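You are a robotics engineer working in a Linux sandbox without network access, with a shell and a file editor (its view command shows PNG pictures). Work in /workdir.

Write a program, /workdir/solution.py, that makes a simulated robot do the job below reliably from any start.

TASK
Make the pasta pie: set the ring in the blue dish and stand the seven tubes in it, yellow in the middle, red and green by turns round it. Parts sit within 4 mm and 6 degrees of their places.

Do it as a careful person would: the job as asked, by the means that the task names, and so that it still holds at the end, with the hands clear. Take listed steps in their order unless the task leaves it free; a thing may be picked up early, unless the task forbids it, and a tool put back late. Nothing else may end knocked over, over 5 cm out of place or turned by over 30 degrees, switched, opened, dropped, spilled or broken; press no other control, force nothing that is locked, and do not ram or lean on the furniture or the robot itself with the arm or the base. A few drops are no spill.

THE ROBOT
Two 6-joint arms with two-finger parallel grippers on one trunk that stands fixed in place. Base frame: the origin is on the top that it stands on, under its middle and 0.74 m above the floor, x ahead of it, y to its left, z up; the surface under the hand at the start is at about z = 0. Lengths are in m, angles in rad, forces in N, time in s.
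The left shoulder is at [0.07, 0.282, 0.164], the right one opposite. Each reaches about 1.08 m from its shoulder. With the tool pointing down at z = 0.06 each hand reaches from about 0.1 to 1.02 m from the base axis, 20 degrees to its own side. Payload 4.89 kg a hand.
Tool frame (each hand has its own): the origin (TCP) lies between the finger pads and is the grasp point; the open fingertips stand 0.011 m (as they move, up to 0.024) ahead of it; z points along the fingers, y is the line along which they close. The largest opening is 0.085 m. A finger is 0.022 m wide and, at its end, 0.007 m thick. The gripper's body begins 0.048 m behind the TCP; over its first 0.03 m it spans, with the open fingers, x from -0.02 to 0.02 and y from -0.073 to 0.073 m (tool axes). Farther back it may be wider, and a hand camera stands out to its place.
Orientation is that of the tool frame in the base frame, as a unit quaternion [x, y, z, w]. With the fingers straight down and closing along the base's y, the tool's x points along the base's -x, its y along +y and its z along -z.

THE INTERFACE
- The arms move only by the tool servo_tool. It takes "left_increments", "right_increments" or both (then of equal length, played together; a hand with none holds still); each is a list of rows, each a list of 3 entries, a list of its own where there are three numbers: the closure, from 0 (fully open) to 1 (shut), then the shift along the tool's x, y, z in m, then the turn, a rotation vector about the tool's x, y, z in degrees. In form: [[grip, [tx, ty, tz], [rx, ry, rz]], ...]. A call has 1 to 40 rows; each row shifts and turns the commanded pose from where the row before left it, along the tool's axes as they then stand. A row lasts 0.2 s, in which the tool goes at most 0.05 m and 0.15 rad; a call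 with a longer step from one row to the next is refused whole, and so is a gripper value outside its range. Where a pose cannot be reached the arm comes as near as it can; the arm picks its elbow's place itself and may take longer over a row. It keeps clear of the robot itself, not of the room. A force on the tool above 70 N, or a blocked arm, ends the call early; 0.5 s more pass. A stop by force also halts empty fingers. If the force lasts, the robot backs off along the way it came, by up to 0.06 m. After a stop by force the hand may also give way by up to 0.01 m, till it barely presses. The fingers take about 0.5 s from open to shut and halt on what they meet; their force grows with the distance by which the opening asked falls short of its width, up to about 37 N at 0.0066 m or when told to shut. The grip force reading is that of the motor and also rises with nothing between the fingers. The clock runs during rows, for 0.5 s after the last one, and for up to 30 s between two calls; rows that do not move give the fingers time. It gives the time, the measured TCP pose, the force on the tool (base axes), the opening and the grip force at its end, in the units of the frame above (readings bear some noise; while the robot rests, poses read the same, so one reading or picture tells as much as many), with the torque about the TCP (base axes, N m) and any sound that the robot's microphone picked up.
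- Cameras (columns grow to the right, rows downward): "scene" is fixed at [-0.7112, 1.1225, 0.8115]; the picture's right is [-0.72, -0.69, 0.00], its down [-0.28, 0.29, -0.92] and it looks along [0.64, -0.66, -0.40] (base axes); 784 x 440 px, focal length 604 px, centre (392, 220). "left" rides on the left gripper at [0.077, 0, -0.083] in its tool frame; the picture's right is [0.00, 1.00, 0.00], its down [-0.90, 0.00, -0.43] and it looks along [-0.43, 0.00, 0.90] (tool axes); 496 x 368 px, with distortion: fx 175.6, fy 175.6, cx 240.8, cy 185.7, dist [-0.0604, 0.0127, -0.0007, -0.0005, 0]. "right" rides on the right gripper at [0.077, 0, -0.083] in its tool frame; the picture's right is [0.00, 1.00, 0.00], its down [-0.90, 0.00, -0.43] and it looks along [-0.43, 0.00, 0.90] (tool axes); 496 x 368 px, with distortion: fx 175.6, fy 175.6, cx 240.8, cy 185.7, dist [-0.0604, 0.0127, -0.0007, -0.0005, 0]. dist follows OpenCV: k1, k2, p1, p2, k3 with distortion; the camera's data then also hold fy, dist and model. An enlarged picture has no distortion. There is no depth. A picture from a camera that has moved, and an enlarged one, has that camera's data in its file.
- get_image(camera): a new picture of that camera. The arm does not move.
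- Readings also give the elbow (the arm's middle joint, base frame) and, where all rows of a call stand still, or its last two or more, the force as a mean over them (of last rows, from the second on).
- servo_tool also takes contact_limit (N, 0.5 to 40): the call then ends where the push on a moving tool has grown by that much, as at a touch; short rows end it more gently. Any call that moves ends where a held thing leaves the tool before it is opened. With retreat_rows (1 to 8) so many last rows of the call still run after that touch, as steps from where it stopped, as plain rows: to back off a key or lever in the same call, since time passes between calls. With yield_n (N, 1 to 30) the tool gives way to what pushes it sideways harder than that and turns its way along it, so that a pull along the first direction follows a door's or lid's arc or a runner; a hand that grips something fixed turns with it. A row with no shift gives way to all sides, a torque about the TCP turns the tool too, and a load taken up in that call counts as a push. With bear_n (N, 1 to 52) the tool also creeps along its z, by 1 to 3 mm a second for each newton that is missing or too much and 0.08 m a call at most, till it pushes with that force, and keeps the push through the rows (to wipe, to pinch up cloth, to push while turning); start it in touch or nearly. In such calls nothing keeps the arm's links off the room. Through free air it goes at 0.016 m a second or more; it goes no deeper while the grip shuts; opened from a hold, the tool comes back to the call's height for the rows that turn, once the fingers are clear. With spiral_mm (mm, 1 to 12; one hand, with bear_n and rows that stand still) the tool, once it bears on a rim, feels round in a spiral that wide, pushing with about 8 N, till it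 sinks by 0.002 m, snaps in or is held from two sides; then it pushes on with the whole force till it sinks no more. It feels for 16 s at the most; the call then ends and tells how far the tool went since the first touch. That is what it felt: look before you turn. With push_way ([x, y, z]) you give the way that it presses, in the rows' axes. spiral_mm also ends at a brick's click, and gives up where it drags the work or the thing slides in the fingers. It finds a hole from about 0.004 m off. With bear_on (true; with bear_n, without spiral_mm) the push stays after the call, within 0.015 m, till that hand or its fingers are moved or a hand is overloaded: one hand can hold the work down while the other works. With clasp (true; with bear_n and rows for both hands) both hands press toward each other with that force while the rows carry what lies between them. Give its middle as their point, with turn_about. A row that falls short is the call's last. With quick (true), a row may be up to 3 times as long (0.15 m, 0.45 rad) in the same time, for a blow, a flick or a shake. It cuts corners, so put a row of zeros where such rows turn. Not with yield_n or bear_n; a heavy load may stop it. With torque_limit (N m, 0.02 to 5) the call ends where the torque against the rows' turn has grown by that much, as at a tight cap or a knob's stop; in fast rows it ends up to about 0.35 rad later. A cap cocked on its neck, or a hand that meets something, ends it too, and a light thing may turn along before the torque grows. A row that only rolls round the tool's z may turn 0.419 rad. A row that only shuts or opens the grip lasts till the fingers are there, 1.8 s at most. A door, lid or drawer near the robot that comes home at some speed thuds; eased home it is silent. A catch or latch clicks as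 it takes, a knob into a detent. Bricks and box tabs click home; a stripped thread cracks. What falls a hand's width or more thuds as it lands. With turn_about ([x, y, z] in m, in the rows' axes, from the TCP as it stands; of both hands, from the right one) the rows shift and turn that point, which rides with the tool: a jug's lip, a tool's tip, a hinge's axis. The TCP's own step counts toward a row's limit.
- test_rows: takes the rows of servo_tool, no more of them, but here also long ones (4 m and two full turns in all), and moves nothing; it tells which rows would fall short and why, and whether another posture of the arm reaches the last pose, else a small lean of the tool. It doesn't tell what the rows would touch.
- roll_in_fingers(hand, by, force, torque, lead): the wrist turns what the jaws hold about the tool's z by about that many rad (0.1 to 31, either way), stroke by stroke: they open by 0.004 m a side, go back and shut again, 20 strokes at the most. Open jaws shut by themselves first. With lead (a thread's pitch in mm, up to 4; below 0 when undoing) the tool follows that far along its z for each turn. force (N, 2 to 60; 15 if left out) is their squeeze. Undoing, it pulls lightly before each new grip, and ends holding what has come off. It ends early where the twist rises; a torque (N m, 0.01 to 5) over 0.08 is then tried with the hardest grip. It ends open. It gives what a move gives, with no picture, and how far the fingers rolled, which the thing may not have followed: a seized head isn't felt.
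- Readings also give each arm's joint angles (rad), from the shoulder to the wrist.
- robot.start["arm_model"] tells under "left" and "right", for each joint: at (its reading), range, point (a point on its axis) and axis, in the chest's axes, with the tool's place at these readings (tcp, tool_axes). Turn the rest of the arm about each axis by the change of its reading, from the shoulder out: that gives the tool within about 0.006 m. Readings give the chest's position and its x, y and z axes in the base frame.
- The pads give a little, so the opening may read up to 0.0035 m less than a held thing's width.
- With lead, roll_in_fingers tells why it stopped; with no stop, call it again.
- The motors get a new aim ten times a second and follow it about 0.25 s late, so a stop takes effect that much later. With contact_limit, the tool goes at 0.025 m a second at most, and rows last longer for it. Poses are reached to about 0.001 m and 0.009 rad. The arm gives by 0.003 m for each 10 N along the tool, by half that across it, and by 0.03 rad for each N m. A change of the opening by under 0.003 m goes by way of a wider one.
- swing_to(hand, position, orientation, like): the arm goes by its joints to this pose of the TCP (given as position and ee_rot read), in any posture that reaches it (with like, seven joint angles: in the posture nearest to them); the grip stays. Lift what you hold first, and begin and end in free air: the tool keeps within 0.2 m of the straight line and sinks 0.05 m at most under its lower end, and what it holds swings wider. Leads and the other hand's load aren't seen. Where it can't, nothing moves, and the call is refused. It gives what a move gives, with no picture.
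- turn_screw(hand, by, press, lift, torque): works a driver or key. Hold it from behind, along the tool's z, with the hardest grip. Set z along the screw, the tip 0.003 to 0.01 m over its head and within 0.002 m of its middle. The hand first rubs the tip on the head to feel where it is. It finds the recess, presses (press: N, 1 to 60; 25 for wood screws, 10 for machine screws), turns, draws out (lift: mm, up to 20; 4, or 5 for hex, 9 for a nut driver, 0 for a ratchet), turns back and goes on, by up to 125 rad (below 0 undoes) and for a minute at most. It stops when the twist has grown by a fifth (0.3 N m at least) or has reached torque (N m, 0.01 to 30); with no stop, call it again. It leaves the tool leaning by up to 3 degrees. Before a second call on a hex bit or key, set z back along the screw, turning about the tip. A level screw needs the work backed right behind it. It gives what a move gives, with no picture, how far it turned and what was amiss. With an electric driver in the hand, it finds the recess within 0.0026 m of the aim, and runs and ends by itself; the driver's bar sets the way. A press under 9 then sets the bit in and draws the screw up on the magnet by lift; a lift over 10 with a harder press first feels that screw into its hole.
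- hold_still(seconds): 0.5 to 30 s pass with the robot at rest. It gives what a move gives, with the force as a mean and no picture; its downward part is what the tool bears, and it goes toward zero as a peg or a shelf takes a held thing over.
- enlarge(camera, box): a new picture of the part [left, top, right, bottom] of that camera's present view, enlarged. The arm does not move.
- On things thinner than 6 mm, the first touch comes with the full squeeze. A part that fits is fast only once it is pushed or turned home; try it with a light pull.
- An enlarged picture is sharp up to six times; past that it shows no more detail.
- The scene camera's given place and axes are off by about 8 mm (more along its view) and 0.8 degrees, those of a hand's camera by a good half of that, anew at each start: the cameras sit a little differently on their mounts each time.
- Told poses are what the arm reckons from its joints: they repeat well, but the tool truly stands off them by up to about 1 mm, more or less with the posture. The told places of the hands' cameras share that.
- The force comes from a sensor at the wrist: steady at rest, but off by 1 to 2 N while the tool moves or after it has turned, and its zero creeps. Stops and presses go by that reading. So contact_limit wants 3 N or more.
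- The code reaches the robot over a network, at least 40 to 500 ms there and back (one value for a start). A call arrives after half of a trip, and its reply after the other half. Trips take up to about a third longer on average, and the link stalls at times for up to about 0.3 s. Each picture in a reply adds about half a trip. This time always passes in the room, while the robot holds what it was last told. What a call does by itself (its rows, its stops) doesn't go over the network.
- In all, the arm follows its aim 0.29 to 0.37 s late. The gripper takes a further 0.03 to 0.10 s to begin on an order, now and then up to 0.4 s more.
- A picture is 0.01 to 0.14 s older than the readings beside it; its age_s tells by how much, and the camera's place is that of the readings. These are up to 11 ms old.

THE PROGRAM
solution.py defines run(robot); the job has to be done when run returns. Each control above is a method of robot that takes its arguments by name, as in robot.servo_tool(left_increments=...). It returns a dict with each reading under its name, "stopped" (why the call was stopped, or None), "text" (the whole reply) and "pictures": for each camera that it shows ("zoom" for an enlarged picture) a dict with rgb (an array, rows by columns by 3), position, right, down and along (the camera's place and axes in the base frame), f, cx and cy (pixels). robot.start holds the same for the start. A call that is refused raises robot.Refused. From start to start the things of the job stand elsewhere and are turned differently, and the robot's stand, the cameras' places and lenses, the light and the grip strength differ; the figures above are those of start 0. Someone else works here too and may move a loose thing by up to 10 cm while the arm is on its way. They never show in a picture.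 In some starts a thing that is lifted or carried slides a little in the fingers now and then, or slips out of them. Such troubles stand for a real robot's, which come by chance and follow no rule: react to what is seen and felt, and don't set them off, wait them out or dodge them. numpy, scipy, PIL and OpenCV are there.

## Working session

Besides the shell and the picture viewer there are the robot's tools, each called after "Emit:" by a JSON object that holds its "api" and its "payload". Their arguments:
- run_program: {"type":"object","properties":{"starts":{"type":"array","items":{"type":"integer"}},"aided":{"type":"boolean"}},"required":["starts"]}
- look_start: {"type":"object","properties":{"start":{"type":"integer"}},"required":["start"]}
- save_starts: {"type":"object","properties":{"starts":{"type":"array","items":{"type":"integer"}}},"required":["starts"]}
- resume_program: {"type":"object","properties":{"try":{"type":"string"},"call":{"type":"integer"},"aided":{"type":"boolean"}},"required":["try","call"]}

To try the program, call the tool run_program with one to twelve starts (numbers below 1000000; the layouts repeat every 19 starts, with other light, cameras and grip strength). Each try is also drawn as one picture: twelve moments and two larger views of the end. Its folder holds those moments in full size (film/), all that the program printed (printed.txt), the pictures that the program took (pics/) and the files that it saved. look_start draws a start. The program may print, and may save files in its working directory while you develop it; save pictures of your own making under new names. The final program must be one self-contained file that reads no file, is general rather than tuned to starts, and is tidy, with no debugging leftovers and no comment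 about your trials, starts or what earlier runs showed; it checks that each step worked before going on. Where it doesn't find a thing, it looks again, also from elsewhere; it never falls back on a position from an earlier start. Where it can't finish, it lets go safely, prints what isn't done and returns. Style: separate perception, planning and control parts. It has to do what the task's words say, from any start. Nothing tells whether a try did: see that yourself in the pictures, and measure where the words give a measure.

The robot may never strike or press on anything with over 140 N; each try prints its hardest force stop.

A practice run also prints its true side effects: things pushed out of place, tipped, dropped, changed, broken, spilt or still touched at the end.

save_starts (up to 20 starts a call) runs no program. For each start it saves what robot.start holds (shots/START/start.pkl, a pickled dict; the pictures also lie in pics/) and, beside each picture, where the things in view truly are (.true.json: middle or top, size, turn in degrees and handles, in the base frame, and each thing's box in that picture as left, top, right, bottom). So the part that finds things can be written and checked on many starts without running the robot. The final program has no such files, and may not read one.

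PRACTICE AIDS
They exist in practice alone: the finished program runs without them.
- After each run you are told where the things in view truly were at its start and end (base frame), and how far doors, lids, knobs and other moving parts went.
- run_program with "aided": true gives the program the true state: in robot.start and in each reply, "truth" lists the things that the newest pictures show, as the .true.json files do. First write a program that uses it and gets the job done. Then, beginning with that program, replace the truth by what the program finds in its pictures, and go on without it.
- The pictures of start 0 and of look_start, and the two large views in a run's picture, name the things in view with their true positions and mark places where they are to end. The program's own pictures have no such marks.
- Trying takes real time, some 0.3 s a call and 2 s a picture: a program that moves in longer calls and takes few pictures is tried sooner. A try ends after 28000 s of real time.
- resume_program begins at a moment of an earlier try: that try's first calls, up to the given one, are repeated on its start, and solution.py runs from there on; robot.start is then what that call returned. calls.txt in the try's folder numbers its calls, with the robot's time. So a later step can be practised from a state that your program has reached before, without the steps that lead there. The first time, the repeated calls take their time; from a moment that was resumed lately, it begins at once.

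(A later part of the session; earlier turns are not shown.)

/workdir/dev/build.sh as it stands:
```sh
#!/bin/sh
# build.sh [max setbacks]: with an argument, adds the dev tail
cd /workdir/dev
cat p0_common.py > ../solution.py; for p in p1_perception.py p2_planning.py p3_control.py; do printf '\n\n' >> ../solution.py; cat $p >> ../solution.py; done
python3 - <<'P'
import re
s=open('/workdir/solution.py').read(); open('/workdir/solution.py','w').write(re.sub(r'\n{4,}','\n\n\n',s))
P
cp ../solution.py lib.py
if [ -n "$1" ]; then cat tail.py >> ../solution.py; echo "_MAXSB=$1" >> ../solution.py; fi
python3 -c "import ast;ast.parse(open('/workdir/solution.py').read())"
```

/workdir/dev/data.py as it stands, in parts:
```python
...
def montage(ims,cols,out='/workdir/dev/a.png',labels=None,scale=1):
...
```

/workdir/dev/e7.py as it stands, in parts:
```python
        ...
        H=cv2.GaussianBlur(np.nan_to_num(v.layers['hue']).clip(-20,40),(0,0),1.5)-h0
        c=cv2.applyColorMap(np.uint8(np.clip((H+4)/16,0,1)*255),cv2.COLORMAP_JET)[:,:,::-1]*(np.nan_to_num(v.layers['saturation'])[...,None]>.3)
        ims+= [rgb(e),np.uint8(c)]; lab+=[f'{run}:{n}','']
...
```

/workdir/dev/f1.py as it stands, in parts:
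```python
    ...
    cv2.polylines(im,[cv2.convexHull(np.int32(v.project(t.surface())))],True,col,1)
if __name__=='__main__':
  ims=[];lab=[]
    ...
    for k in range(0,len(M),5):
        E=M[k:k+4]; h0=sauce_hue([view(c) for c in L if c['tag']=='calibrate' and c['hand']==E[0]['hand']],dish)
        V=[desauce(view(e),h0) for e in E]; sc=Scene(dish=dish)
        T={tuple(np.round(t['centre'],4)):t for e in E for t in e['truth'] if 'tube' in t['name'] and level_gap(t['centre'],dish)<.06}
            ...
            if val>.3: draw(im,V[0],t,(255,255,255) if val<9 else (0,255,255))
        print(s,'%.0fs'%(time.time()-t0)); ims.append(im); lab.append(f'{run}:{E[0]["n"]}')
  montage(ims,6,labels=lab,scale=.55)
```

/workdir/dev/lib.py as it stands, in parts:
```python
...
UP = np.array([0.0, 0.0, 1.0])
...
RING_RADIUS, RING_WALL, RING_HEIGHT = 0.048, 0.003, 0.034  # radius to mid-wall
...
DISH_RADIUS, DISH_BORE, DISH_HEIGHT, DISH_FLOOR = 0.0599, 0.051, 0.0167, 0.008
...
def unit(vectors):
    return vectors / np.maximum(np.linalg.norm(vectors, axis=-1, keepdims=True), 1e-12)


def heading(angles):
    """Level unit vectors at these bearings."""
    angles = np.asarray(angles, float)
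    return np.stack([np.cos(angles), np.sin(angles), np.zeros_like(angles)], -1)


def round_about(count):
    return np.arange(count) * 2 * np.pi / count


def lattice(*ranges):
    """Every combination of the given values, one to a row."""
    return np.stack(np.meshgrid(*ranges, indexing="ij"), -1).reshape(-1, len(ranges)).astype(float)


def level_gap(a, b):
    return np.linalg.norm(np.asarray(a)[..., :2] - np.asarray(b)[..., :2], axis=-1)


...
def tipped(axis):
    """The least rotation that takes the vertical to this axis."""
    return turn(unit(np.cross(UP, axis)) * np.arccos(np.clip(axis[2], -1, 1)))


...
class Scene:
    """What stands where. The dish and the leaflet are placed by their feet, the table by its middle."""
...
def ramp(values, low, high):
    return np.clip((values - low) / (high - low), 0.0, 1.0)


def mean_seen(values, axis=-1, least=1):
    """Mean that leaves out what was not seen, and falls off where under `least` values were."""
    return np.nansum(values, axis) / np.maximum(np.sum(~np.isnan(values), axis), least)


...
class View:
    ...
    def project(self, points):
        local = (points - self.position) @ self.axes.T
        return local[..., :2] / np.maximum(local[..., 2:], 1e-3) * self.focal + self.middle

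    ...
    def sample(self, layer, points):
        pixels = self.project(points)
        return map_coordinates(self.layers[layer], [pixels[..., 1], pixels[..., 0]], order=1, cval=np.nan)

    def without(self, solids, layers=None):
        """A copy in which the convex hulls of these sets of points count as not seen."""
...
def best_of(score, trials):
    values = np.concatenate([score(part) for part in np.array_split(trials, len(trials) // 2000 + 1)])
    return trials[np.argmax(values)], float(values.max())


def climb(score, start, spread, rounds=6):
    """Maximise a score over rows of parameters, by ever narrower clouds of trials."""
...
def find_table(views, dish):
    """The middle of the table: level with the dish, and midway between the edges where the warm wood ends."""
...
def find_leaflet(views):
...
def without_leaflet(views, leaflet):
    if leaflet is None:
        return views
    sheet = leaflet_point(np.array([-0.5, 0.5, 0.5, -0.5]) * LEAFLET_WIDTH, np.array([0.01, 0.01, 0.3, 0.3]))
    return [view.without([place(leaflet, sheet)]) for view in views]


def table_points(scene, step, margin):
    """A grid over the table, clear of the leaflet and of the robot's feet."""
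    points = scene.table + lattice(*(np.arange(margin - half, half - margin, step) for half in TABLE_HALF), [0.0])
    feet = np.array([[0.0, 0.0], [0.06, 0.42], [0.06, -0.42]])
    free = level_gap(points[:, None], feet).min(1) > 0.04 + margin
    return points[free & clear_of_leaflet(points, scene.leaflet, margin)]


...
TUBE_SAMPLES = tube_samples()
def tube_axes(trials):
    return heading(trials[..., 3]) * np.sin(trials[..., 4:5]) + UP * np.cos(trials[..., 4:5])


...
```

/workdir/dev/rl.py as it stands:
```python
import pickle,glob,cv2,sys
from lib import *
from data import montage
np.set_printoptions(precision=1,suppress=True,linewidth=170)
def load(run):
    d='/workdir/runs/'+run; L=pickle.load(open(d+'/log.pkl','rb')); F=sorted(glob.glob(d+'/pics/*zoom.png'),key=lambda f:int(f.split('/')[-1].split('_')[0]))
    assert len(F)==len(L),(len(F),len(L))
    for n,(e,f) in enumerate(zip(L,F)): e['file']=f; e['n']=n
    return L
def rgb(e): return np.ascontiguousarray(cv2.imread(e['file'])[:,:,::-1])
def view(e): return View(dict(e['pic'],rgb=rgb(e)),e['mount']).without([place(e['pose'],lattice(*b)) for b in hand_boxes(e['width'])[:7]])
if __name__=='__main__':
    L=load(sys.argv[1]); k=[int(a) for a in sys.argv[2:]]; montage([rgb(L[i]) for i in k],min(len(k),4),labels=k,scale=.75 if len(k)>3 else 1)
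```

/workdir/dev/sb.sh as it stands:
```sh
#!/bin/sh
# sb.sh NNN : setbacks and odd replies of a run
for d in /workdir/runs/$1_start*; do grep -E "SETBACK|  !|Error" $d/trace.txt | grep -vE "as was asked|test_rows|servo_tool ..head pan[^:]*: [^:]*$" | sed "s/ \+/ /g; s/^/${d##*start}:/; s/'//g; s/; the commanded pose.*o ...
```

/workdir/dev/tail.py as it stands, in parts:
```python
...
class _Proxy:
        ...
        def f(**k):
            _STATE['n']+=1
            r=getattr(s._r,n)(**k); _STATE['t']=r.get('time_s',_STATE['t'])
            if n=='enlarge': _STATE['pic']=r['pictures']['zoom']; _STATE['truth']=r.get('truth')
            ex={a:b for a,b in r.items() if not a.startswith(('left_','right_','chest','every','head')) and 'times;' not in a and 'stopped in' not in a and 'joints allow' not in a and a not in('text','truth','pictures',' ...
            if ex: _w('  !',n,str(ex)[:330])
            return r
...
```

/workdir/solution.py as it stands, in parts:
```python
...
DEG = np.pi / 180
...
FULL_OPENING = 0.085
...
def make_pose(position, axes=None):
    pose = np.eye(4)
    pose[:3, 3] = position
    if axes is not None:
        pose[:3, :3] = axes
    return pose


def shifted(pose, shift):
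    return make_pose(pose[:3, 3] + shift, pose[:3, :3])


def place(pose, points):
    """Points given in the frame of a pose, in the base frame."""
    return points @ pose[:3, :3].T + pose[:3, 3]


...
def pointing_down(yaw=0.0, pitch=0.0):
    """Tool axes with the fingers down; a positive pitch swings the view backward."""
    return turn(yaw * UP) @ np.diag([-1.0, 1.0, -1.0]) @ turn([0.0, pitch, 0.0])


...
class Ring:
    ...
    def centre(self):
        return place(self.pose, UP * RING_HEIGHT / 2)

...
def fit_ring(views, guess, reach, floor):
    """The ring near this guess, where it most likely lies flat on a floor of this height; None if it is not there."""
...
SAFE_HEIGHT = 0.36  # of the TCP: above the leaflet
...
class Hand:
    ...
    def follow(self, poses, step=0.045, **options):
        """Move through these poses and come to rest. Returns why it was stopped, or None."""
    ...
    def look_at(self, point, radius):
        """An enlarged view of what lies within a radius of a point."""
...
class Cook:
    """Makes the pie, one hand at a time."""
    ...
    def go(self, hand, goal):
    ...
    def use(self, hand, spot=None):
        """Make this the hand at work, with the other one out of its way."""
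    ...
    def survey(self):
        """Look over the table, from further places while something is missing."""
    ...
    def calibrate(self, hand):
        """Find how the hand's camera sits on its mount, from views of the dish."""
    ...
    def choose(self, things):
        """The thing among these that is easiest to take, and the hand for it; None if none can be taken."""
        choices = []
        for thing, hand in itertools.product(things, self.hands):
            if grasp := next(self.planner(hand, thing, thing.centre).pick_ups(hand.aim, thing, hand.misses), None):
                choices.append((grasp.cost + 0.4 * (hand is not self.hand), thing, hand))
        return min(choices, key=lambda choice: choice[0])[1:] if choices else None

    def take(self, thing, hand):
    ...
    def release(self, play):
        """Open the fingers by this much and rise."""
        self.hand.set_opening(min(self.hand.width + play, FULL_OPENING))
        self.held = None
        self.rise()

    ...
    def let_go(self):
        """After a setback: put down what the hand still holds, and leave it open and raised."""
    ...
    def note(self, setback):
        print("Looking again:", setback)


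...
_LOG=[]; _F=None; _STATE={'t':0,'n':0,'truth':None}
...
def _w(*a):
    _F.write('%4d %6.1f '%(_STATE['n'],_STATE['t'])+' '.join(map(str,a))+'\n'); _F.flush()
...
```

View /workdir/dev/a.png

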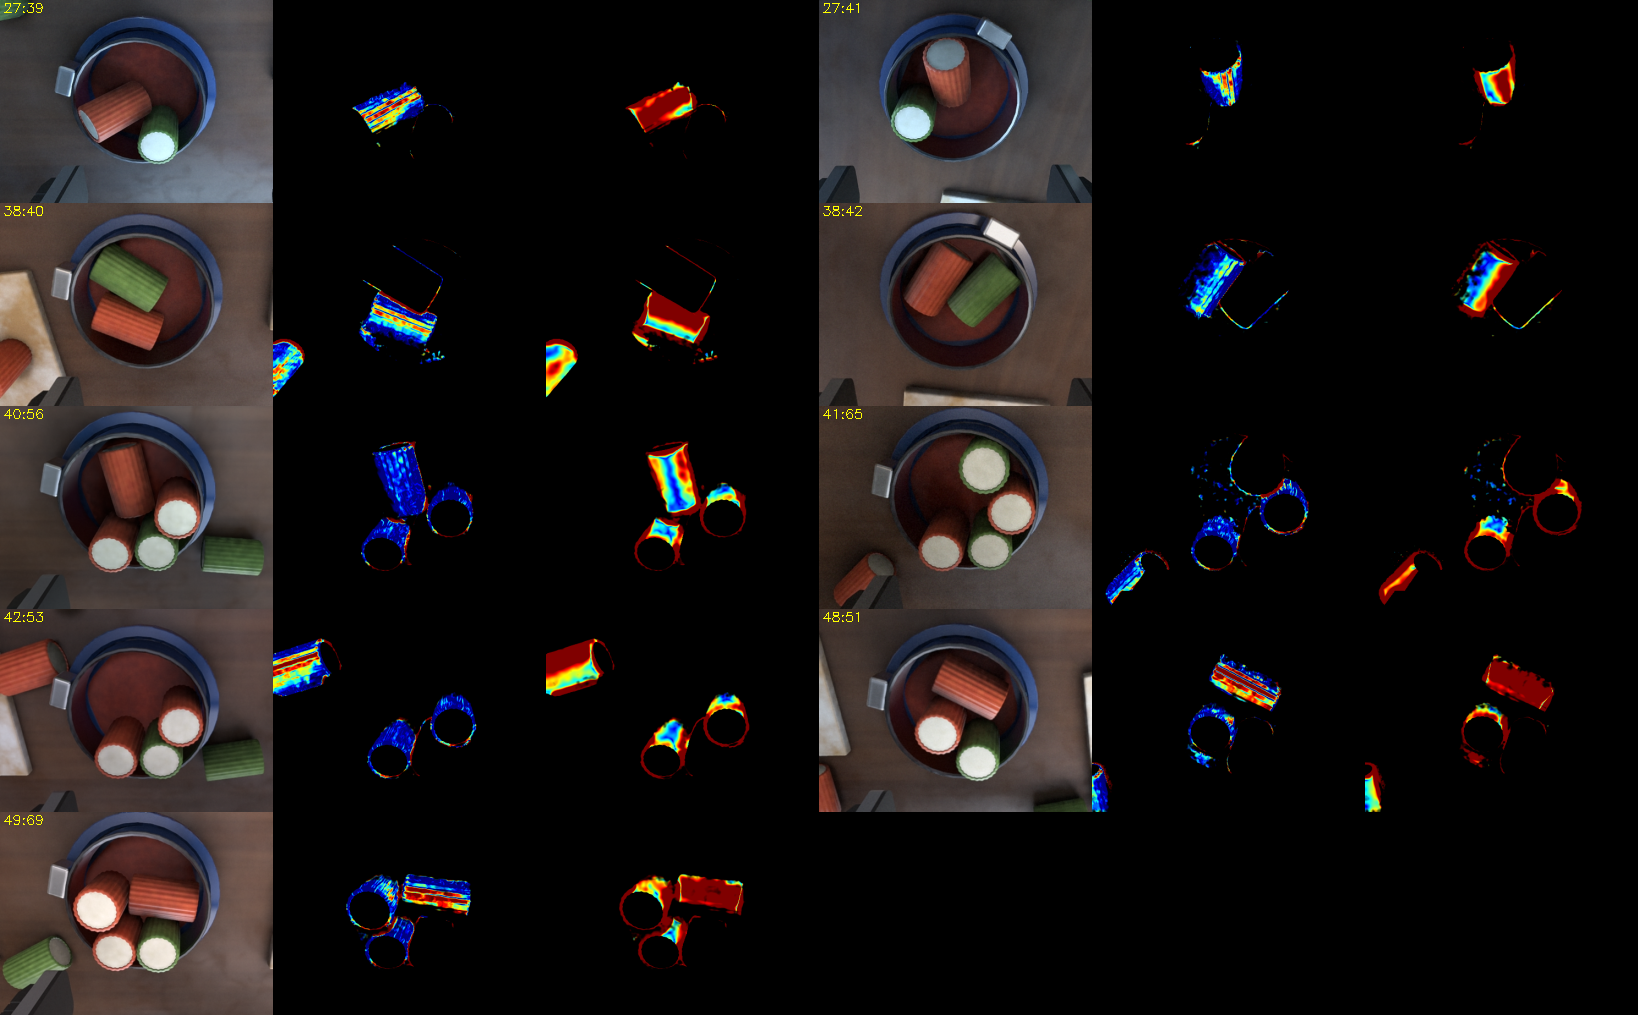

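```bash
cd /workdir/dev; cat > f2.py <<'E'
import f1,os
from f1 import *
PRI=float(os.environ.get('PRI',.5)); RW=float(os.environ.get('RW',.5))
def desauce(view,h0,dish):
    v=copy.copy(view); v.layers=L=dict(v.layers)
    hue=cv2.GaussianBlur(L['hue'].clip(-5,30),(0,0),1.5)
    inside=np.isnan(view.without([dish+heading(round_about(24))*DISH_RADIUS+UP*DISH_HEIGHT],['red']).layers['red'])
    L['red']=np.where(inside,ramp(hue-h0,0.6,2.2)*ramp(hue,24,20)*ramp(L['saturation'],.2,.3),L['red'])
    D=L['log red']-cv2.GaussianBlur(L['log red'],(0,0),3); gy,gx=np.gradient(D); n=gx*gx+gy*gy+1e-6
    L['c']=cv2.GaussianBlur((gy*gy-gx*gx)/n,(0,0),3); L['s']=cv2.GaussianBlur(-2*gx*gy/n,(0,0),3)
    return v
def tube_score(views, colour):
    def score(trials):
        centres, axes = trials[:, :3], tube_axes(trials)
        shared, joint = 0.0, PRI*len(views)
        for view in views:
            sight = unit(view.position - centres)
            end_on = (sight * axes).sum(-1)
            along = axes * np.where(end_on < 0, -1, 1)[:, None]
            across = unit(np.cross(along, sight))
            frames = np.stack([np.cross(across, along), across, along, np.cross(sight, across)], 1)
            side, rim, filling, surround = (centres[:, None] + part @ frames for part in TUBE_SAMPLES)
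            for points, area in ((side, np.sqrt(np.maximum(1 - end_on ** 2, 0))), (rim, 0.14 * np.abs(end_on))):
                coloured = view.sample(colour, points)
                if points is side:
                    d=unit(view.project(points+axes[:,None]*.001)-view.project(points)); 
                    al=view.sample('c',points)*(d[...,0]**2-d[...,1]**2)+view.sample('s',points)*2*d[...,0]*d[...,1]
                    coloured=coloured*(1-RW+RW*al)
                shared = shared + area * np.nan_to_num(coloured).mean(-1)
                joint = joint + area * (~np.isnan(coloured)).mean(-1)
            wrong = view.sample(colour, filling) + 0.5 * (1 - view.sample("pale", filling)) * np.abs(axes[:, 2:])
            joint = joint + 0.35 * np.abs(end_on) * np.nan_to_num(wrong).mean(-1)
            joint = joint + 0.5 * np.nan_to_num(view.sample(colour, surround)).mean(-1)
        return shared / joint*(1+PRI)
    return score
f1.tube_score=tube_score
src=open('f1.py').read(); src=src[src.index("if __name__"):].replace('desauce(view(e),h0)','desauce(view(e),h0,dish)').replace('M[k:k+4]','M[k:k+int(os.environ.get("NV",4))]').replace("        print(s,","        if F or len(st)!=len(T): print(s,").replace("; ims.append(im); lab","\n        ims.append(im); lab")
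exec(src)
E
OMP_NUM_THREADS=1 python3 f2.py 27 38 39 40 41 42 44 47 48 49
```

```text
27:39 true2 st1 | r 0.60 z32 d[ 1.9 -0.5 -2.1] t46/50  1s
27:45 true2 st1 | r 0.59 z32 d[ 2.1 -1.6 -1.8] t44/50  1s
27:51 true2 st1 | r 0.57 z34 d[ 0.5 -0.8 -0.1] t46/50  1s
38:34 true1 st0 | r 0.64 z21 d[-1.2  0.2 -2.4] t88/90  1s
38:40 true2 st0 | g 0.70 z23 d[-0.3 -0.1 -0. ] t88/90 | r 0.60 z20 d[ 0.9 -0.6 -3.4] t82/90  4s
38:46 true3 st0 | r 0.67 z46 d[ 0.5 -0.7  0.5] t56/58 | r 0.57 z20 d[ 1.  -0.8 -2.7] t80/90 | g 0.56 z25 d[2.1 1.  2.2] t78/90  5s
39:39 true2 st1 | r 0.71 z22 d[ 1.2  1.2 -0.5] t87/90  1s
39:45 true3 st1 | g 0.78 z46 d[ 0.1 -0.2  0.3] t69/70 | r 0.60 z22 d[ 1.4  0.7 -1.2] t89/90  3s
39:51 true4 st2 | r 9.00 z40 d[  4.6 -17.    4.5] t0/35 | g 0.74 z46 d[ 0.  -1.  -1.1] t67/69 | r 0.46 z39 d[ 1.2 -2.5  3.4] t41/35 | r 0.19 z19 d[ 2.5  4.6 -3.6] t87/90  5s
40:56 true4 st3 | r 0.61 z23 d[0.2 1.  0. ] t88/90  1s
40:62 true5 st3 | y 0.70 z48 d[-0.4  1.5  1.8] t59/116 | r 0.48 z25 d[2.5 1.3 1.7] t85/90  4s
41:71 true5 st3 | y 0.51 z80 d[-0.4  0.1 -0.2] t0/0 | g 0.16 z47 d[-1.7  1.5 15. ] t4/0  3s
41:77 true5 st3 | y 0.50 z80 d[ 0.4  0.4 -0.4] t1/0 | g 0.19 z59 d[ -3.5  -4.5 -21.2] t7/0  4s
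44:73 true4 st3 | y 0.68 z20 d[-0.1 -1.  -3.3] t86/90  1s
47:41 true2 st0 | r 0.65 z69 d[ 1.1  0.4 -1.7] t90/90 | g 0.18 z46 d[ 4.2  1.4 13.6] t20/0  4s
47:47 true3 st1 | r 0.66 z70 d[ 1.3 -0.  -0.6] t87/91 | g 0.20 z49 d[ 2.5 -1.4 17.1] t11/0  4s
48:51 true3 st2 | r 0.55 z19 d[ 0.1  1.2 -4.1] t85/90  1s
49:57 true3 st2 | r 0.61 z17 d[ 0.4  0.2 -6. ] t88/90  1s
49:63 true3 st2 | r 0.59 z21 d[ 0.3 -1.1 -2. ] t88/90  1s
49:69 true4 st3 | r 0.59 z18 d[ 1.1  0.1 -5.2] t89/90  1s
```

```bash
cd /workdir/dev; cat > ringdrop_tail.py <<'E'
_rng=np.random.default_rng()
def _make(self):
    for hand in self.hands: hand.follow([shifted(hand.aim, UP * max(SAFE_HEIGHT - hand.aim[2, 3], 0.0))])
    sc=self.scene; self.survey()
    for hand in self.hands[::-1]: self.calibrate(hand)
    self.survey()
    for i in range(7):
        try:
            ch=self.choose([sc.ring])
            if not ch: break
            self.take(*ch); h=self.hand; self.use(h)
            if i in (0,1,3): spot=sc.dish+heading(_rng.uniform(0,7))*_rng.uniform(*[(.005,.03),(.03,.06),0,(.06,.1)][i])
            else:
                c=[t.centre for t in sc.loose if .2<t.centre[0]<.42 and abs(t.centre[1])<.3]; spot=c[_rng.integers(len(c))]*[1,1,0]+heading(_rng.uniform(0,7))*_rng.uniform(0,.06)
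            self.use(h,spot)
            for k in range(10):
                goal=make_pose(spot,pointing_down(_rng.uniform(-1.5,1.5))); goal=shifted(goal,(spot-place(goal,self.held.centre))*[1,1,0]+UP*.135)
                with suppress(Setback): self.go(h,goal); break
            self.release(.02); h.opening=FULL_OPENING; h.follow([h.aim]*5)
            sc.ring=None; self.survey()
            T=[t for e in _LOG[-8:] for t in e['truth'] if 'ring' in t['name']][-1]; c=np.array(T['centre']); _w('TRUE',T)
            V=[]; self.use(h,c)
            for dy in (.03,-.03):
                with suppress(Setback):
                    self.go(h,make_pose([c[0],c[1]+dy,.145],pointing_down())); V.append(h.look_at(c+heading(_rng.uniform(0,7))*.01,.09))
            c=c-heading(T['yaw']*DEG)*.0063
            sc.ring=fit_ring(V,Ring(make_pose(c-UP*.017)),.012,0.0) or Ring(make_pose(c-UP*.017))
        except self.setbacks as e:
            self.note(e); self.let_go(); self.survey()
            if sc.ring is None: break
Cook.make_pie=_make; Cook._make=_make
E
./build.sh 10; cat ringdrop_tail.py >> ../solution.py; python3 -c "
from rl import *
print([t for t in load('014_start27')[3]['truth']][:1])"
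```

```text
[{'name': 'baking ring', 'centre': [0.408, 0.368, 0.017], 'size': [0.112, 0.099, 0.034], 'yaw': 123.0, 'tilt': 0, 'foot_top_z': [0.0, 0.034]}]
```

Emit:
{"api": "run_program", "payload": {"starts": [57,58,59,60,63,65,66,68], "aided": true}}

```text
start 57: the program ran to its end; ended at 642 s after 388 calls; force stops 0; side effects: none; picture: runs/016_start57/film.png
truly, at the start (base frame, m): baking ring middle [0.314, 0.337, 0.017], turned -62.0 degrees; filled pasta tube middle [0.432, -0.274, 0.034], turned 38.0 degrees; filled pasta tube middle [0.426, 0.208, 0.024], turned -54.0 degrees; filled pasta tube middle [0.436, 0.087, 0.024], turned 171.0 degrees; filled pasta tube middle [0.265, -0.26, 0.024], turned -78.0 degrees; filled pasta tube middle [0.297, 0.064, 0.034], turned -177.0 degrees; filled pasta tube middle [0.409, -0.206, 0.034], turned 39.0 degrees; filled pasta tube middle [0.289, -0.362, 0.024], turned 166.0 degrees; leaflet middle [0.64, -0.119, 0.133], turned -87.0 degrees; floured board middle [0.413, -0.237, 0.005], turned -84.0 degrees; floured board middle [0.315, 0.076, 0.005], turned -88.0 degrees; iron pie dish middle [0.355, -0.089, 0.009], turned -90.0 degrees
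truly, at the end (base frame, m): baking ring middle [0.399, -0.204, 0.027], turned -162.0 degrees; filled pasta tube middle [0.432, -0.274, 0.034], turned 38.0 degrees; filled pasta tube middle [0.426, 0.208, 0.024], turned -54.0 degrees; filled pasta tube middle [0.436, 0.087, 0.024], turned 171.0 degrees; filled pasta tube middle [0.297, 0.064, 0.034], turned -177.0 degrees; filled pasta tube middle [0.409, -0.205, 0.034], turned 38.0 degrees; floured board middle [0.413, -0.237, 0.005], turned -84.0 degrees; iron pie dish middle [0.355, -0.089, 0.009], turned -90.0 degrees; leaflet middle [0.64, -0.119, 0.133], turned -87.0 degrees; floured board middle [0.315, 0.076, 0.005], turned -87.0 degrees
setbacks 0

start 58: the program ran to its end; ended at 538 s after 329 calls; force stops 0; side effects: none; picture: runs/016_start58/film.png
truly, at the start (base frame, m): baking ring middle [0.351, 0.245, 0.017], turned 79.0 degrees; filled pasta tube middle [0.401, -0.389, 0.024], turned -48.0 degrees; filled pasta tube middle [0.317, 0.097, 0.034], turned 46.0 degrees; filled pasta tube middle [0.433, 0.02, 0.024], turned 158.0 degrees; filled pasta tube middle [0.345, -0.286, 0.034], turned 121.0 degrees; filled pasta tube middle [0.244, 0.067, 0.034], turned 171.0 degrees; filled pasta tube middle [0.498, -0.29, 0.024], turned 175.0 degrees; filled pasta tube middle [0.441, -0.333, 0.024], turned -2.0 degrees; leaflet middle [0.622, -0.023, 0.133], turned -83.0 degrees; floured board middle [0.332, -0.255, 0.005], turned -97.0 degrees; floured board middle [0.307, 0.081, 0.005], turned -90.0 degrees; iron pie dish middle [0.355, -0.089, 0.009], turned -90.0 degrees
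truly, at the end (base frame, m): baking ring middle [0.301, 0.072, 0.047], turned -33.0 degrees; filled pasta tube middle [0.401, -0.389, 0.024], turned -48.0 degrees; filled pasta tube middle [0.288, 0.089, 0.034], turned 53.0 degrees; filled pasta tube middle [0.433, 0.02, 0.024], turned 158.0 degrees; filled pasta tube middle [0.345, -0.286, 0.034], turned 121.0 degrees; filled pasta tube middle [0.244, 0.066, 0.034], turned 171.0 degrees; filled pasta tube middle [0.498, -0.29, 0.024], turned 175.0 degrees; filled pasta tube middle [0.441, -0.333, 0.024], turned -2.0 degrees; floured board middle [0.307, 0.081, 0.005], turned -90.0 degrees; iron pie dish middle [0.355, -0.089, 0.009], turned -90.0 degrees; leaflet middle [0.622, -0.023, 0.133], turned -83.0 degrees; floured board middle [0.332, -0.255, 0.005], turned -97.0 degrees
setbacks 2

start 59: the program ran to its end; ended at 550 s after 393 calls; force stops 0; side effects: none; picture: runs/016_start59/film.png
truly, at the start (base frame, m): baking ring middle [0.418, 0.327, 0.017], turned -89.0 degrees; filled pasta tube middle [0.275, -0.258, 0.034], turned 72.0 degrees; filled pasta tube middle [0.234, 0.134, 0.024], turned 122.0 degrees; filled pasta tube middle [0.409, -0.013, 0.015], turned -5.0 degrees; filled pasta tube middle [0.21, -0.12, 0.024], turned -93.0 degrees; filled pasta tube middle [0.224, -0.053, 0.024], turned 124.0 degrees; filled pasta tube middle [0.438, -0.214, 0.024], turned 58.0 degrees; leaflet middle [0.619, 0.007, 0.133], turned -79.0 degrees; iron pie dish middle [0.355, -0.089, 0.009], turned -90.0 degrees; floured board middle [0.24, -0.281, 0.005], turned -80.0 degrees; floured board middle [0.381, 0.111, 0.005], turned -101.0 degrees
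truly, at the end (base frame, m): baking ring middle [0.329, -0.039, 0.029], turned 130.0 degrees; filled pasta tube middle [0.236, 0.131, 0.024], turned 122.0 degrees; filled pasta tube middle [0.511, -0.031, 0.015], turned 178.0 degrees; filled pasta tube middle [0.438, -0.214, 0.024], turned 58.0 degrees; floured board middle [0.381, 0.111, 0.005], turned -101.0 degrees; iron pie dish middle [0.355, -0.089, 0.009], turned -90.0 degrees; leaflet middle [0.619, 0.007, 0.133], turned -79.0 degrees
setbacks 1

start 60: the program ran to its end; ended at 610 s after 362 calls; force stops 0; side effects: none; picture: runs/016_start60/film.png
truly, at the start (base frame, m): baking ring middle [0.304, 0.29, 0.017], turned -44.0 degrees; filled pasta tube middle [0.26, -0.341, 0.024], turned 78.0 degrees; filled pasta tube middle [0.263, 0.161, 0.034], turned 81.0 degrees; filled pasta tube middle [0.351, -0.028, 0.024], turned 108.0 degrees; filled pasta tube middle [0.2, -0.225, 0.034], turned -98.0 degrees; filled pasta tube middle [0.137, -0.098, 0.024], turned 95.0 degrees; filled pasta tube middle [0.264, -0.215, 0.024], turned -50.0 degrees; leaflet middle [0.522, -0.084, 0.133], turned -83.0 degrees
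truly, at the end (base frame, m): baking ring middle [0.183, -0.214, 0.024], turned -174.0 degrees; filled pasta tube middle [0.26, -0.341, 0.024], turned 78.0 degrees; filled pasta tube middle [0.266, 0.159, 0.034], turned 81.0 degrees; filled pasta tube middle [0.351, -0.028, 0.024], turned 108.0 degrees; filled pasta tube middle [0.204, -0.225, 0.034], turned -97.0 degrees; filled pasta tube middle [0.137, -0.098, 0.024], turned 95.0 degrees; filled pasta tube middle [0.262, -0.219, 0.024], turned -73.0 degrees; filled pasta tube middle [0.179, -0.331, 0.034], turned 159.0 degrees; floured board middle [0.143, -0.282, 0.005], turned -95.0 degrees; iron pie dish middle [0.255, -0.089, 0.009], turned -90.0 degrees; leaflet middle [0.522, -0.084, 0.133], turned -83.0 degrees; floured board middle [0.275, 0.108, 0.005], turned -98.0 degrees
setbacks 1

start 63: the program ran to its end; ended at 380 s after 222 calls; force stops 0; side effects: none; picture: runs/016_start63/film.png
truly, at the start (base frame, m): baking ring middle [0.348, 0.313, 0.017], turned 24.0 degrees; filled pasta tube middle [0.424, -0.395, 0.024], turned 157.0 degrees; filled pasta tube middle [0.171, -0.012, 0.024], turned 52.0 degrees; filled pasta tube middle [0.379, 0.054, 0.034], turned -167.0 degrees; filled pasta tube middle [0.244, -0.217, 0.015], turned -91.0 degrees; filled pasta tube middle [0.25, -0.11, 0.024], turned 116.0 degrees; filled pasta tube middle [0.421, -0.184, 0.034], turned -168.0 degrees; filled pasta tube middle [0.184, -0.248, 0.024], turned 98.0 degrees; leaflet middle [0.605, -0.037, 0.133], turned -83.0 degrees; floured board middle [0.377, 0.099, 0.005], turned -110.0 degrees; iron pie dish middle [0.355, -0.089, 0.009], turned -90.0 degrees; floured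 board middle [0.367, -0.241, 0.005], turned -83.0 degrees
truly, at the end (base frame, m): baking ring middle [0.173, -0.273, 0.017], turned 13.0 degrees; filled pasta tube middle [0.424, -0.395, 0.024], turned 157.0 degrees; filled pasta tube middle [0.171, -0.012, 0.024], turned 52.0 degrees; filled pasta tube middle [0.379, 0.054, 0.034], turned -167.0 degrees; filled pasta tube middle [0.244, -0.217, 0.015], turned -90.0 degrees; filled pasta tube middle [0.249, -0.11, 0.024], turned 116.0 degrees; filled pasta tube middle [0.421, -0.184, 0.034], turned -168.0 degrees; filled pasta tube middle [0.182, -0.25, 0.024], turned 99.0 degrees; leaflet middle [0.605, -0.037, 0.133], turned -83.0 degrees; floured board middle [0.367, -0.241, 0.005], turned -83.0 degrees; iron pie dish middle [0.355, -0.089, 0.009], turned -90.0 degrees; floured board middle [0.377, 0.099, 0.005], turned -110.0 degrees
CRASH ValueError('need at least one array to concatenate')
setbacks 0

start 65: the program ran to its end; ended at 563 s after 371 calls; force stops 0; side effects: none; picture: runs/016_start65/film.png
truly, at the start (base frame, m): baking ring middle [0.408, 0.368, 0.017], turned 123.0 degrees; filled pasta tube middle [0.491, -0.366, 0.015], turned 84.0 degrees; filled pasta tube middle [0.245, 0.187, 0.015], turned 174.0 degrees; filled pasta tube middle [0.338, 0.079, 0.034], turned 59.0 degrees; filled pasta tube middle [0.378, -0.311, 0.034], turned 40.0 degrees; filled pasta tube middle [0.228, 0.101, 0.034], turned 148.0 degrees; filled pasta tube middle [0.457, -0.285, 0.024], turned -103.0 degrees; filled pasta tube middle [0.281, -0.188, 0.024], turned -61.0 degrees; leaflet middle [0.628, -0.131, 0.133], turned -86.0 degrees; floured board middle [0.279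, 0.086, 0.005], turned -91.0 degrees; floured board middle [0.371, -0.309, 0.005], turned -90.0 degrees; iron pie dish middle [0.355, -0.089, 0.009], turned -90.0 degrees
truly, at the end (base frame, m): baking ring middle [0.263, -0.158, 0.017], turned -165.0 degrees; filled pasta tube middle [0.491, -0.366, 0.015], turned 84.0 degrees; filled pasta tube middle [0.245, 0.187, 0.015], turned 174.0 degrees; filled pasta tube middle [0.338, 0.079, 0.034], turned 59.0 degrees; filled pasta tube middle [0.378, -0.311, 0.034], turned 40.0 degrees; filled pasta tube middle [0.226, 0.1, 0.034], turned 150.0 degrees; filled pasta tube middle [0.457, -0.285, 0.024], turned -103.0 degrees; filled pasta tube middle [0.281, -0.187, 0.024], turned -57.0 degrees; iron pie dish middle [0.355, -0.089, 0.009], turned -90.0 degrees; floured board middle [0.371, -0.309, 0.005], turned -90.0 degrees; floured board middle [0.279, 0.086, 0.005], turned -91.0 degrees; leaflet middle [0.628, -0.131, 0.133], turned -86.0 degrees
setbacks 0

start 66: the program ran to its end; ended at 563 s after 376 calls; force stops 0; side effects: none; picture: runs/016_start66/film.png
truly, at the start (base frame, m): baking ring middle [0.191, 0.171, 0.017], turned 5.0 degrees; filled pasta tube middle [0.317, -0.377, 0.024], turned -167.0 degrees; filled pasta tube middle [0.368, 0.228, 0.015], turned -10.0 degrees; filled pasta tube middle [0.444, 0.126, 0.034], turned -153.0 degrees; filled pasta tube middle [0.298, -0.16, 0.034], turned 101.0 degrees; filled pasta tube middle [0.37, 0.123, 0.034], turned 91.0 degrees; filled pasta tube middle [0.318, -0.215, 0.034], turned -178.0 degrees; filled pasta tube middle [0.318, -0.313, 0.024], turned 24.0 degrees; leaflet middle [0.612, -0.036, 0.133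], turned -93.0 degrees; floured board middle [0.377, 0.116, 0.005], turned -94.0 degrees; iron pie dish middle [0.355, -0.039, 0.009], turned -90.0 degrees; floured board middle [0.296, -0.203, 0.005], turned -86.0 degrees
truly, at the end (base frame, m): baking ring middle [0.267, -0.159, 0.027], turned -139.0 degrees; filled pasta tube middle [0.317, -0.377, 0.024], turned -167.0 degrees; filled pasta tube middle [0.483, 0.124, 0.015], turned -94.0 degrees; filled pasta tube middle [0.298, -0.16, 0.034], turned 101.0 degrees; filled pasta tube middle [0.368, 0.124, 0.034], turned 91.0 degrees; filled pasta tube middle [0.318, -0.215, 0.034], turned -178.0 degrees; filled pasta tube middle [0.318, -0.313, 0.024], turned 24.0 degrees; floured board middle [0.296, -0.203, 0.005], turned -86.0 degrees; iron pie dish middle [0.355, -0.039, 0.009], turned -90.0 degrees; floured board middle [0.377, 0.116, 0.005], turned -94.0 degrees; leaflet middle [0.612, -0.036, 0.133], turned -93.0 degrees
setbacks 0

start 68: the program ran to its end; ended at 474 s after 341 calls; force stops 0; side effects: none; picture: runs/016_start68/film.png
truly, at the start (base frame, m): baking ring middle [0.243, 0.279, 0.017], turned 137.0 degrees; filled pasta tube middle [0.407, -0.255, 0.024], turned -144.0 degrees; filled pasta tube middle [0.126, 0.121, 0.024], turned 121.0 degrees; filled pasta tube middle [0.409, 0.076, 0.024], turned -28.0 degrees; filled pasta tube middle [0.152, -0.162, 0.024], turned 19.0 degrees; filled pasta tube middle [0.19, -0.039, 0.024], turned -60.0 degrees; filled pasta tube middle [0.327, -0.248, 0.034], turned -77.0 degrees; filled pasta tube middle [0.283, -0.389, 0.024], turned -2.0 degrees; leaflet middle [0.583, -0.033, 0.133], turned -96.0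 degrees; floured board middle [0.305, 0.086, 0.005], turned -90.0 degrees
truly, at the end (base frame, m): baking ring middle [0.414, -0.25, 0.022], turned -25.0 degrees; filled pasta tube middle [0.408, -0.255, 0.024], turned -144.0 degrees; filled pasta tube middle [0.126, 0.121, 0.024], turned 121.0 degrees; filled pasta tube middle [0.409, 0.075, 0.024], turned -28.0 degrees; filled pasta tube middle [0.152, -0.162, 0.024], turned 19.0 degrees; filled pasta tube middle [0.19, -0.039, 0.024], turned -60.0 degrees; filled pasta tube middle [0.326, -0.248, 0.034], turned -77.0 degrees; filled pasta tube middle [0.283, -0.389, 0.024], turned -2.0 degrees; floured board middle [0.305, -0.291, 0.005], turned -87.0 degrees; iron pie dish middle [0.305, -0.089, 0.009], turned -90.0 degrees; leaflet middle [0.583, -0.033, 0.133], turned -96.0 degrees; floured board middle [0.305, 0.086, 0.005], turned -90.0 degrees
setbacks 1
```

```bash
cd /workdir/dev; ./sb.sh 016; cat > e9.py <<'E'
from rl import *
ims=[];lab=[]
for d in sorted(glob.glob('/workdir/runs/016_*')):
    run=d.split('/')[-1]; L=load(run); M=[e for e in L if e['tag']=='_make' and L[e['n']-1]['tag']!='_make']
    for e in M:
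        T=[t for t in e['truth'] if 'ring' in t['name']][0]
        ims.append(rgb(e)); lab.append('%s:%d t%d'%(run[-2:],e['n'],T['tilt']))
montage(ims,8,labels=lab,scale=.42)
E
python3 e9.py
```

```text
58: 156 254.7 SETBACK the thing is not where it was [take, look_closely]
58: 177 287.2 SETBACK the thing is not where it was [take, look_closely]
58: 246 401.3 ! servo_tool {heard: thud}
59: 363 513.6 SETBACK the fingers do not hold what they should [take, check_hold]
60: 177 313.0 ! servo_tool {heard: thud}
60: 214 374.7 SETBACK the fingers do not hold what they should [take, check_hold]
63:ValueError: need at least one array to concatenate
65: 308 478.2 ! servo_tool {heard: thud}
65: 346 530.3 ! servo_tool {heard: thud}
68: 85 118.2 SETBACK the fingers do not hold what they should [take, check_hold]
```

View /workdir/dev/a.png

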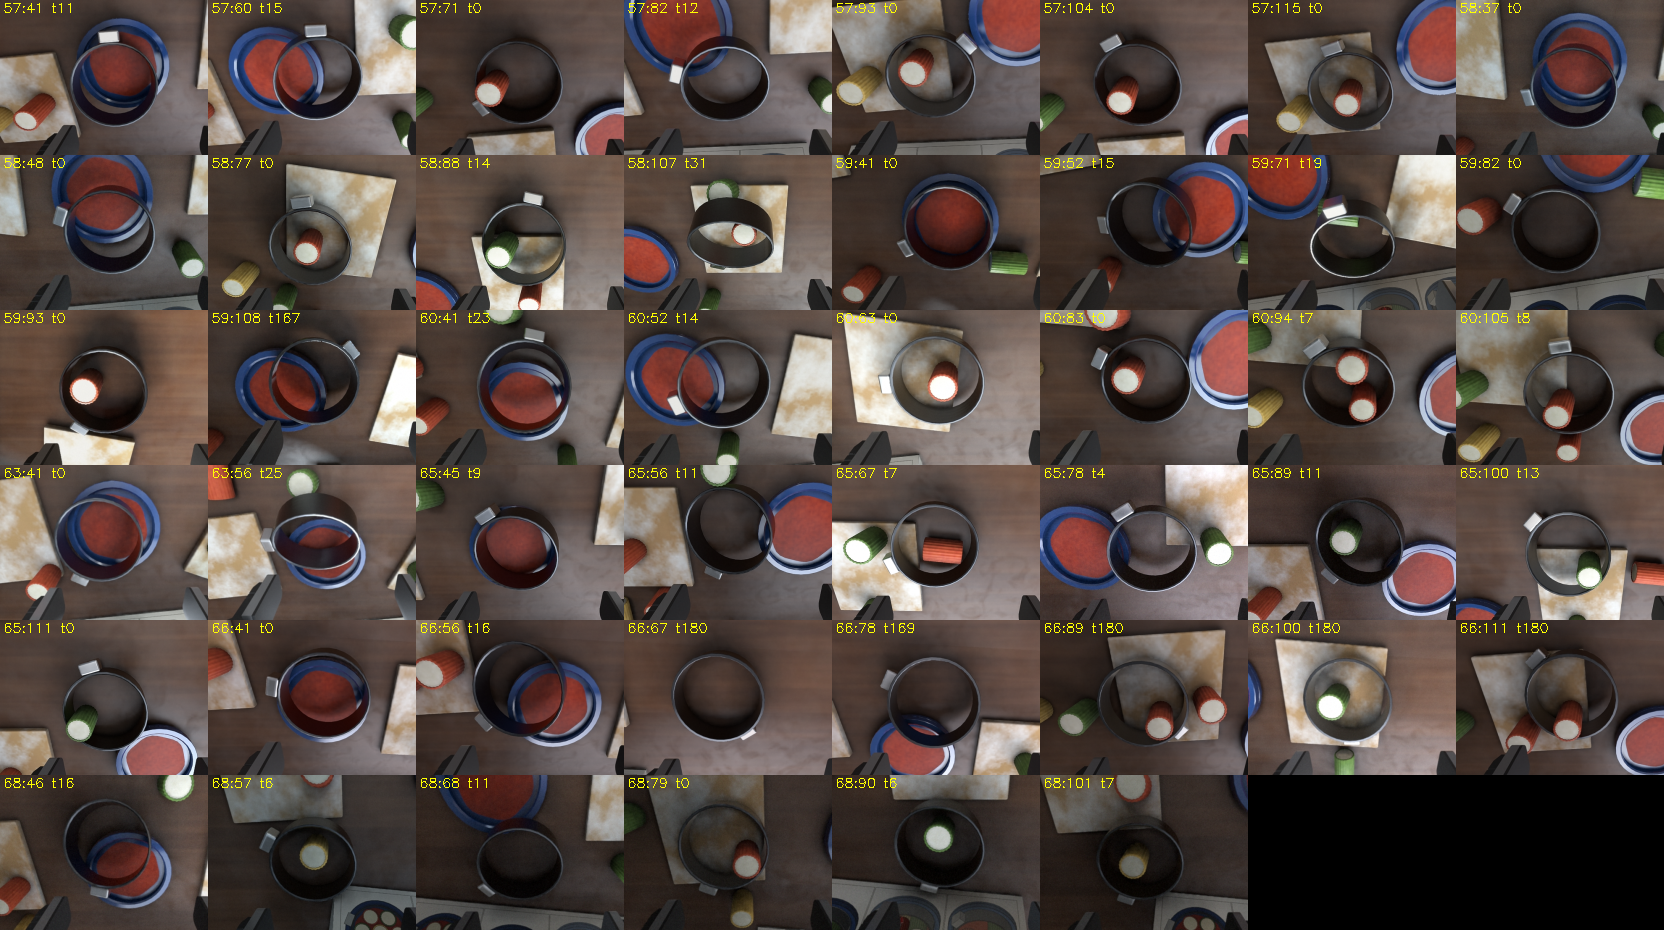

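```bash
cd /workdir/dev; cat > g1.py <<'E'
from rl import *
import time,os
def ring_score(views, margin):
    spokes = heading(round_about(24))
    def score(trials):
        axes = unit(np.c_[trials[:, 3:], np.ones(len(trials))])[:, None]
        outward = unit(spokes - axes * (axes * spokes).sum(-1, keepdims=True))
        wall, darker = trials[:, None, :3] + outward * RING_RADIUS, []
        for view in views:
            sight = view.position - wall
            breadth = np.abs((sight * outward).sum(-1) / (sight * axes).sum(-1)) * RING_HEIGHT
            beside = outward * (margin + breadth / 2)[..., None]
            around = np.minimum(view.sample("log red", wall + beside), view.sample("log red", wall - beside))
            darker.append(np.clip(2 * (around - view.sample("log red", wall)), -0.5, 1) - float(os.environ.get('B',.7))*view.sample("blue", wall))
        return mean_seen(np.array(darker), axis=0).mean(-1)
    return score
def mk(x):
    axis=unit(np.r_[x[3:],1]); return Ring(make_pose(x[:3]-axis*RING_HEIGHT/2,tipped(axis)))
def find_ring2(views,spots):
    score=ring_score(views,.007)
    fits=[]
    for z in (0,.013):
        rough,_=best_of(score,np.c_[spots+UP*(z+RING_HEIGHT/2),0*spots[:,:2]])
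        fits.append(climb(score,rough,[.01,.01,.01,.25,.25],8))
    x,val=max(fits,key=lambda f:f[1])
    return mk(x),val
def cases():
  for d in sorted(glob.glob('/workdir/runs/016_*')):
    run=d.split('/')[-1]; L=load(run)
    dish=np.array([t for c in L for t in (c['truth'] or []) if 'dish' in t['name']][0]['centre']); dish[2]=0
    for e in [e for e in L if e['tag']=='_make' and L[e['n']-1]['tag']!='_make']:
        T=[t for t in e['truth'] if 'ring' in t['name']][0]; n=e['n']; k=n
        while L[k-1]['tag']=='survey': k-=1
        c=np.array(T['centre'])-heading(T['yaw']*DEG)*.0063
        yield '%s:%d'%(run[-2:],n),dish,c,T,L[k:k+8],[q for q in L[n:n+2] if q['tag']=='_make']
if __name__=='__main__':
  out={}
  for i,(name,dish,c,T,S,C) in enumerate(cases()):
    if i%2!=int(sys.argv[1]): continue
    V=[view(e) for e in S]; sc=Scene(dish=dish); sc.leaflet=find_leaflet(V); V=without_leaflet(V,sc.leaflet); sc.table=find_table(V,dish)
    r,val=find_ring2(V,table_points(sc,.008,.04)); out[name]=r
    print(name,'%.2f'%val,np.round((r.centre-c)*1000),'t%.0f/%.0f'%(np.degrees(np.arccos(r.axis[2])),T['tilt']),'dd%.0f'%(level_gap(c,dish)*1000),flush=True)
  pickle.dump(out,open('g1_%s.pkl'%sys.argv[1],'wb'))
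E
export OMP_NUM_THREADS=1; time (python3 g1.py 0 > o1 & python3 g1.py 1 > o2; wait); paste o1 o2 | sed 's/ \+/ /g; s/\. / /g'
```

```text
57:41 0.47 [-0 -2 -8.] t13/11 dd17	57:60 0.10 [ 332 -599 -13.] t11/15 dd56
57:71 0.52 [ -2 -3 -11.] t20/0 dd164	57:82 0.71 [-3 -4 -6.] t12/12 dd80
57:93 0.42 [ 1 -1 -0.] t9/0 dd122	57:104 0.55 [ -3 -3 -12.] t19/0 dd181
57:115 0.49 [ 0 -2 -3.] t12/0 dd124	58:37 0.46 [-1 -0 -5.] t6/0 dd24
58:48 0.59 [ 0 0 -9.] t1/0 dd36	58:77 0.38 [ 1 0 -4.] t16/0 dd195
58:88 0.71 [-1 -1 2.] t20/14 dd217	58:107 0.13 [ 373 -709 -26.] t13/31 dd175
59:41 0.49 [ 0 2 -8.] t4/0 dd0	59:52 0.13 [149 617 -15.] t13/15 dd59
59:71 0.67 [ 0 5 -6.] t28/19 dd123	59:82 0.61 [-2 -1 -4.] t7/0 dd112
59:93 0.45 [-9 3 4.] t19/0 dd263	59:108 0.37 [ 2 1 -9.] t16/167 dd56
60:41 0.27 [400 553 -19.] t21/23 dd36	60:52 0.62 [ 0 -3 -9.] t13/14 dd63
60:63 0.47 [-2 -3 3.] t22/0 dd244	60:83 0.60 [-3 -4 -7.] t13/0 dd109
60:94 0.45 [ -3 -5 -10.] t11/7 dd145	60:105 0.60 [ 0 -2 8.] t23/8 dd141
63:41 0.37 [ 1 -4 -5.] t7/0 dd16	63:56 0.14 [ -70 -145 -33.] t13/25 dd47
65:45 0.28 [ 5 -7 -10.] t16/9 dd11	65:56 0.46 [ 1 -0 -3.] t24/11 dd92
65:67 0.59 [-1 -1 3.] t24/7 dd294	65:78 0.53 [ 1 0 -7.] t7/4 dd96
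65:89 0.47 [-1 -1 -7.] t12/11 dd106	65:100 0.69 [ 0 -1 1.] t19/13 dd220
65:111 0.60 [-3 -0 -6.] t12/0 dd109	66:41 0.34 [-0 -1 -6.] t13/0 dd24
66:56 0.19 [-186 582 -1.] t16/16 dd51	66:67 0.59 [-6 -2 3.] t19/180 dd344
66:78 0.63 [ 3 1 -4.] t8/169 dd93	66:89 0.42 [ 0 -6 2.] t20/180 dd201
66:100 0.50 [-2 -1 -3.] t6/180 dd180	66:111 0.54 [-1 -1 6.] t20/180 dd143
68:46 0.54 [ 3 -1 -7.] t17/16 dd54	68:57 0.68 [ 7 -4 -9.] t26/6 dd205
68:68 0.66 [-1 -1 -8.] t6/11 dd97	68:79 0.55 [ 1 -5 -7.] t15/0 dd185
68:90 0.56 [ -0 1 -10.] t1/6 dd202	68:101 0.50 [ 9 -3 -3.] t30/7 dd189
real	0m36.410s
user	1m10.768s
sys	0m0.518s
```

```bash
cd /workdir/dev; cat > g2.py <<'E'
from g1 import *
for i,(name,dish,c,T,S,C) in enumerate(cases()):
    if name not in ('57:60','58:107','59:52','60:41','63:56','66:56','65:45','57:71','60:63','66:67','68:57'): continue
    V=[view(e) for e in S]; s=name
    for B in (0,.3,.7):
        os.environ['B']=str(B); score=ring_score(V,.007); o=np.arange(-.016,.017,.008)
        _,v0=best_of(score,lattice(c[0]+o,c[1]+o,[.017,.03],[0],[0]))
        x,val=climb(score,np.r_[c,0,0],[.01,.01,.01,.3,.3],8)
        x2,val2=climb(score,np.r_[dish+UP*.017,0,0],[.01,.01,.01,.3,.3],8)
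        s+=' | flat %.2f full %.2f dish %.2f'%(v0,val,val2)
    print(s)
E
python3 g2.py
```

```text
57:60 | flat 0.15 full 0.52 dish 0.43 | flat 0.13 full 0.51 dish 0.26 | flat 0.11 full 0.49 dish 0.04
57:71 | flat 0.28 full 0.50 dish 0.43 | flat 0.28 full 0.50 dish 0.21 | flat 0.28 full 0.50 dish -0.05
58:107 | flat 0.01 full 0.71 dish 0.51 | flat 0.01 full 0.71 dish 0.27 | flat 0.01 full 0.71 dish -0.05
59:52 | flat 0.07 full 0.41 dish 0.43 | flat 0.05 full 0.39 dish 0.22 | flat 0.03 full 0.37 dish -0.04
60:41 | flat 0.12 full 0.61 dish 0.39 | flat 0.07 full 0.61 dish 0.18 | flat -0.00 full 0.56 dish -0.12
60:63 | flat 0.30 full 0.42 dish 0.51 | flat 0.30 full 0.42 dish 0.29 | flat 0.30 full 0.42 dish 0.02
63:56 | flat 0.09 full 0.51 dish 0.43 | flat 0.08 full 0.50 dish 0.26 | flat 0.05 full 0.48 dish 0.05
65:45 | flat 0.46 full 0.56 dish 0.56 | flat 0.34 full 0.41 dish 0.44 | flat 0.19 full 0.26 dish 0.30
66:56 | flat 0.11 full 0.45 dish 0.39 | flat 0.09 full 0.45 dish 0.22 | flat 0.06 full 0.43 dish 0.00
66:67 | flat 0.47 full 0.59 dish 0.48 | flat 0.47 full 0.59 dish 0.26 | flat 0.47 full 0.59 dish -0.02
68:57 | flat 0.19 full 0.64 dish 0.48 | flat 0.19 full 0.64 dish 0.26 | flat 0.19 full 0.64 dish -0.02
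```

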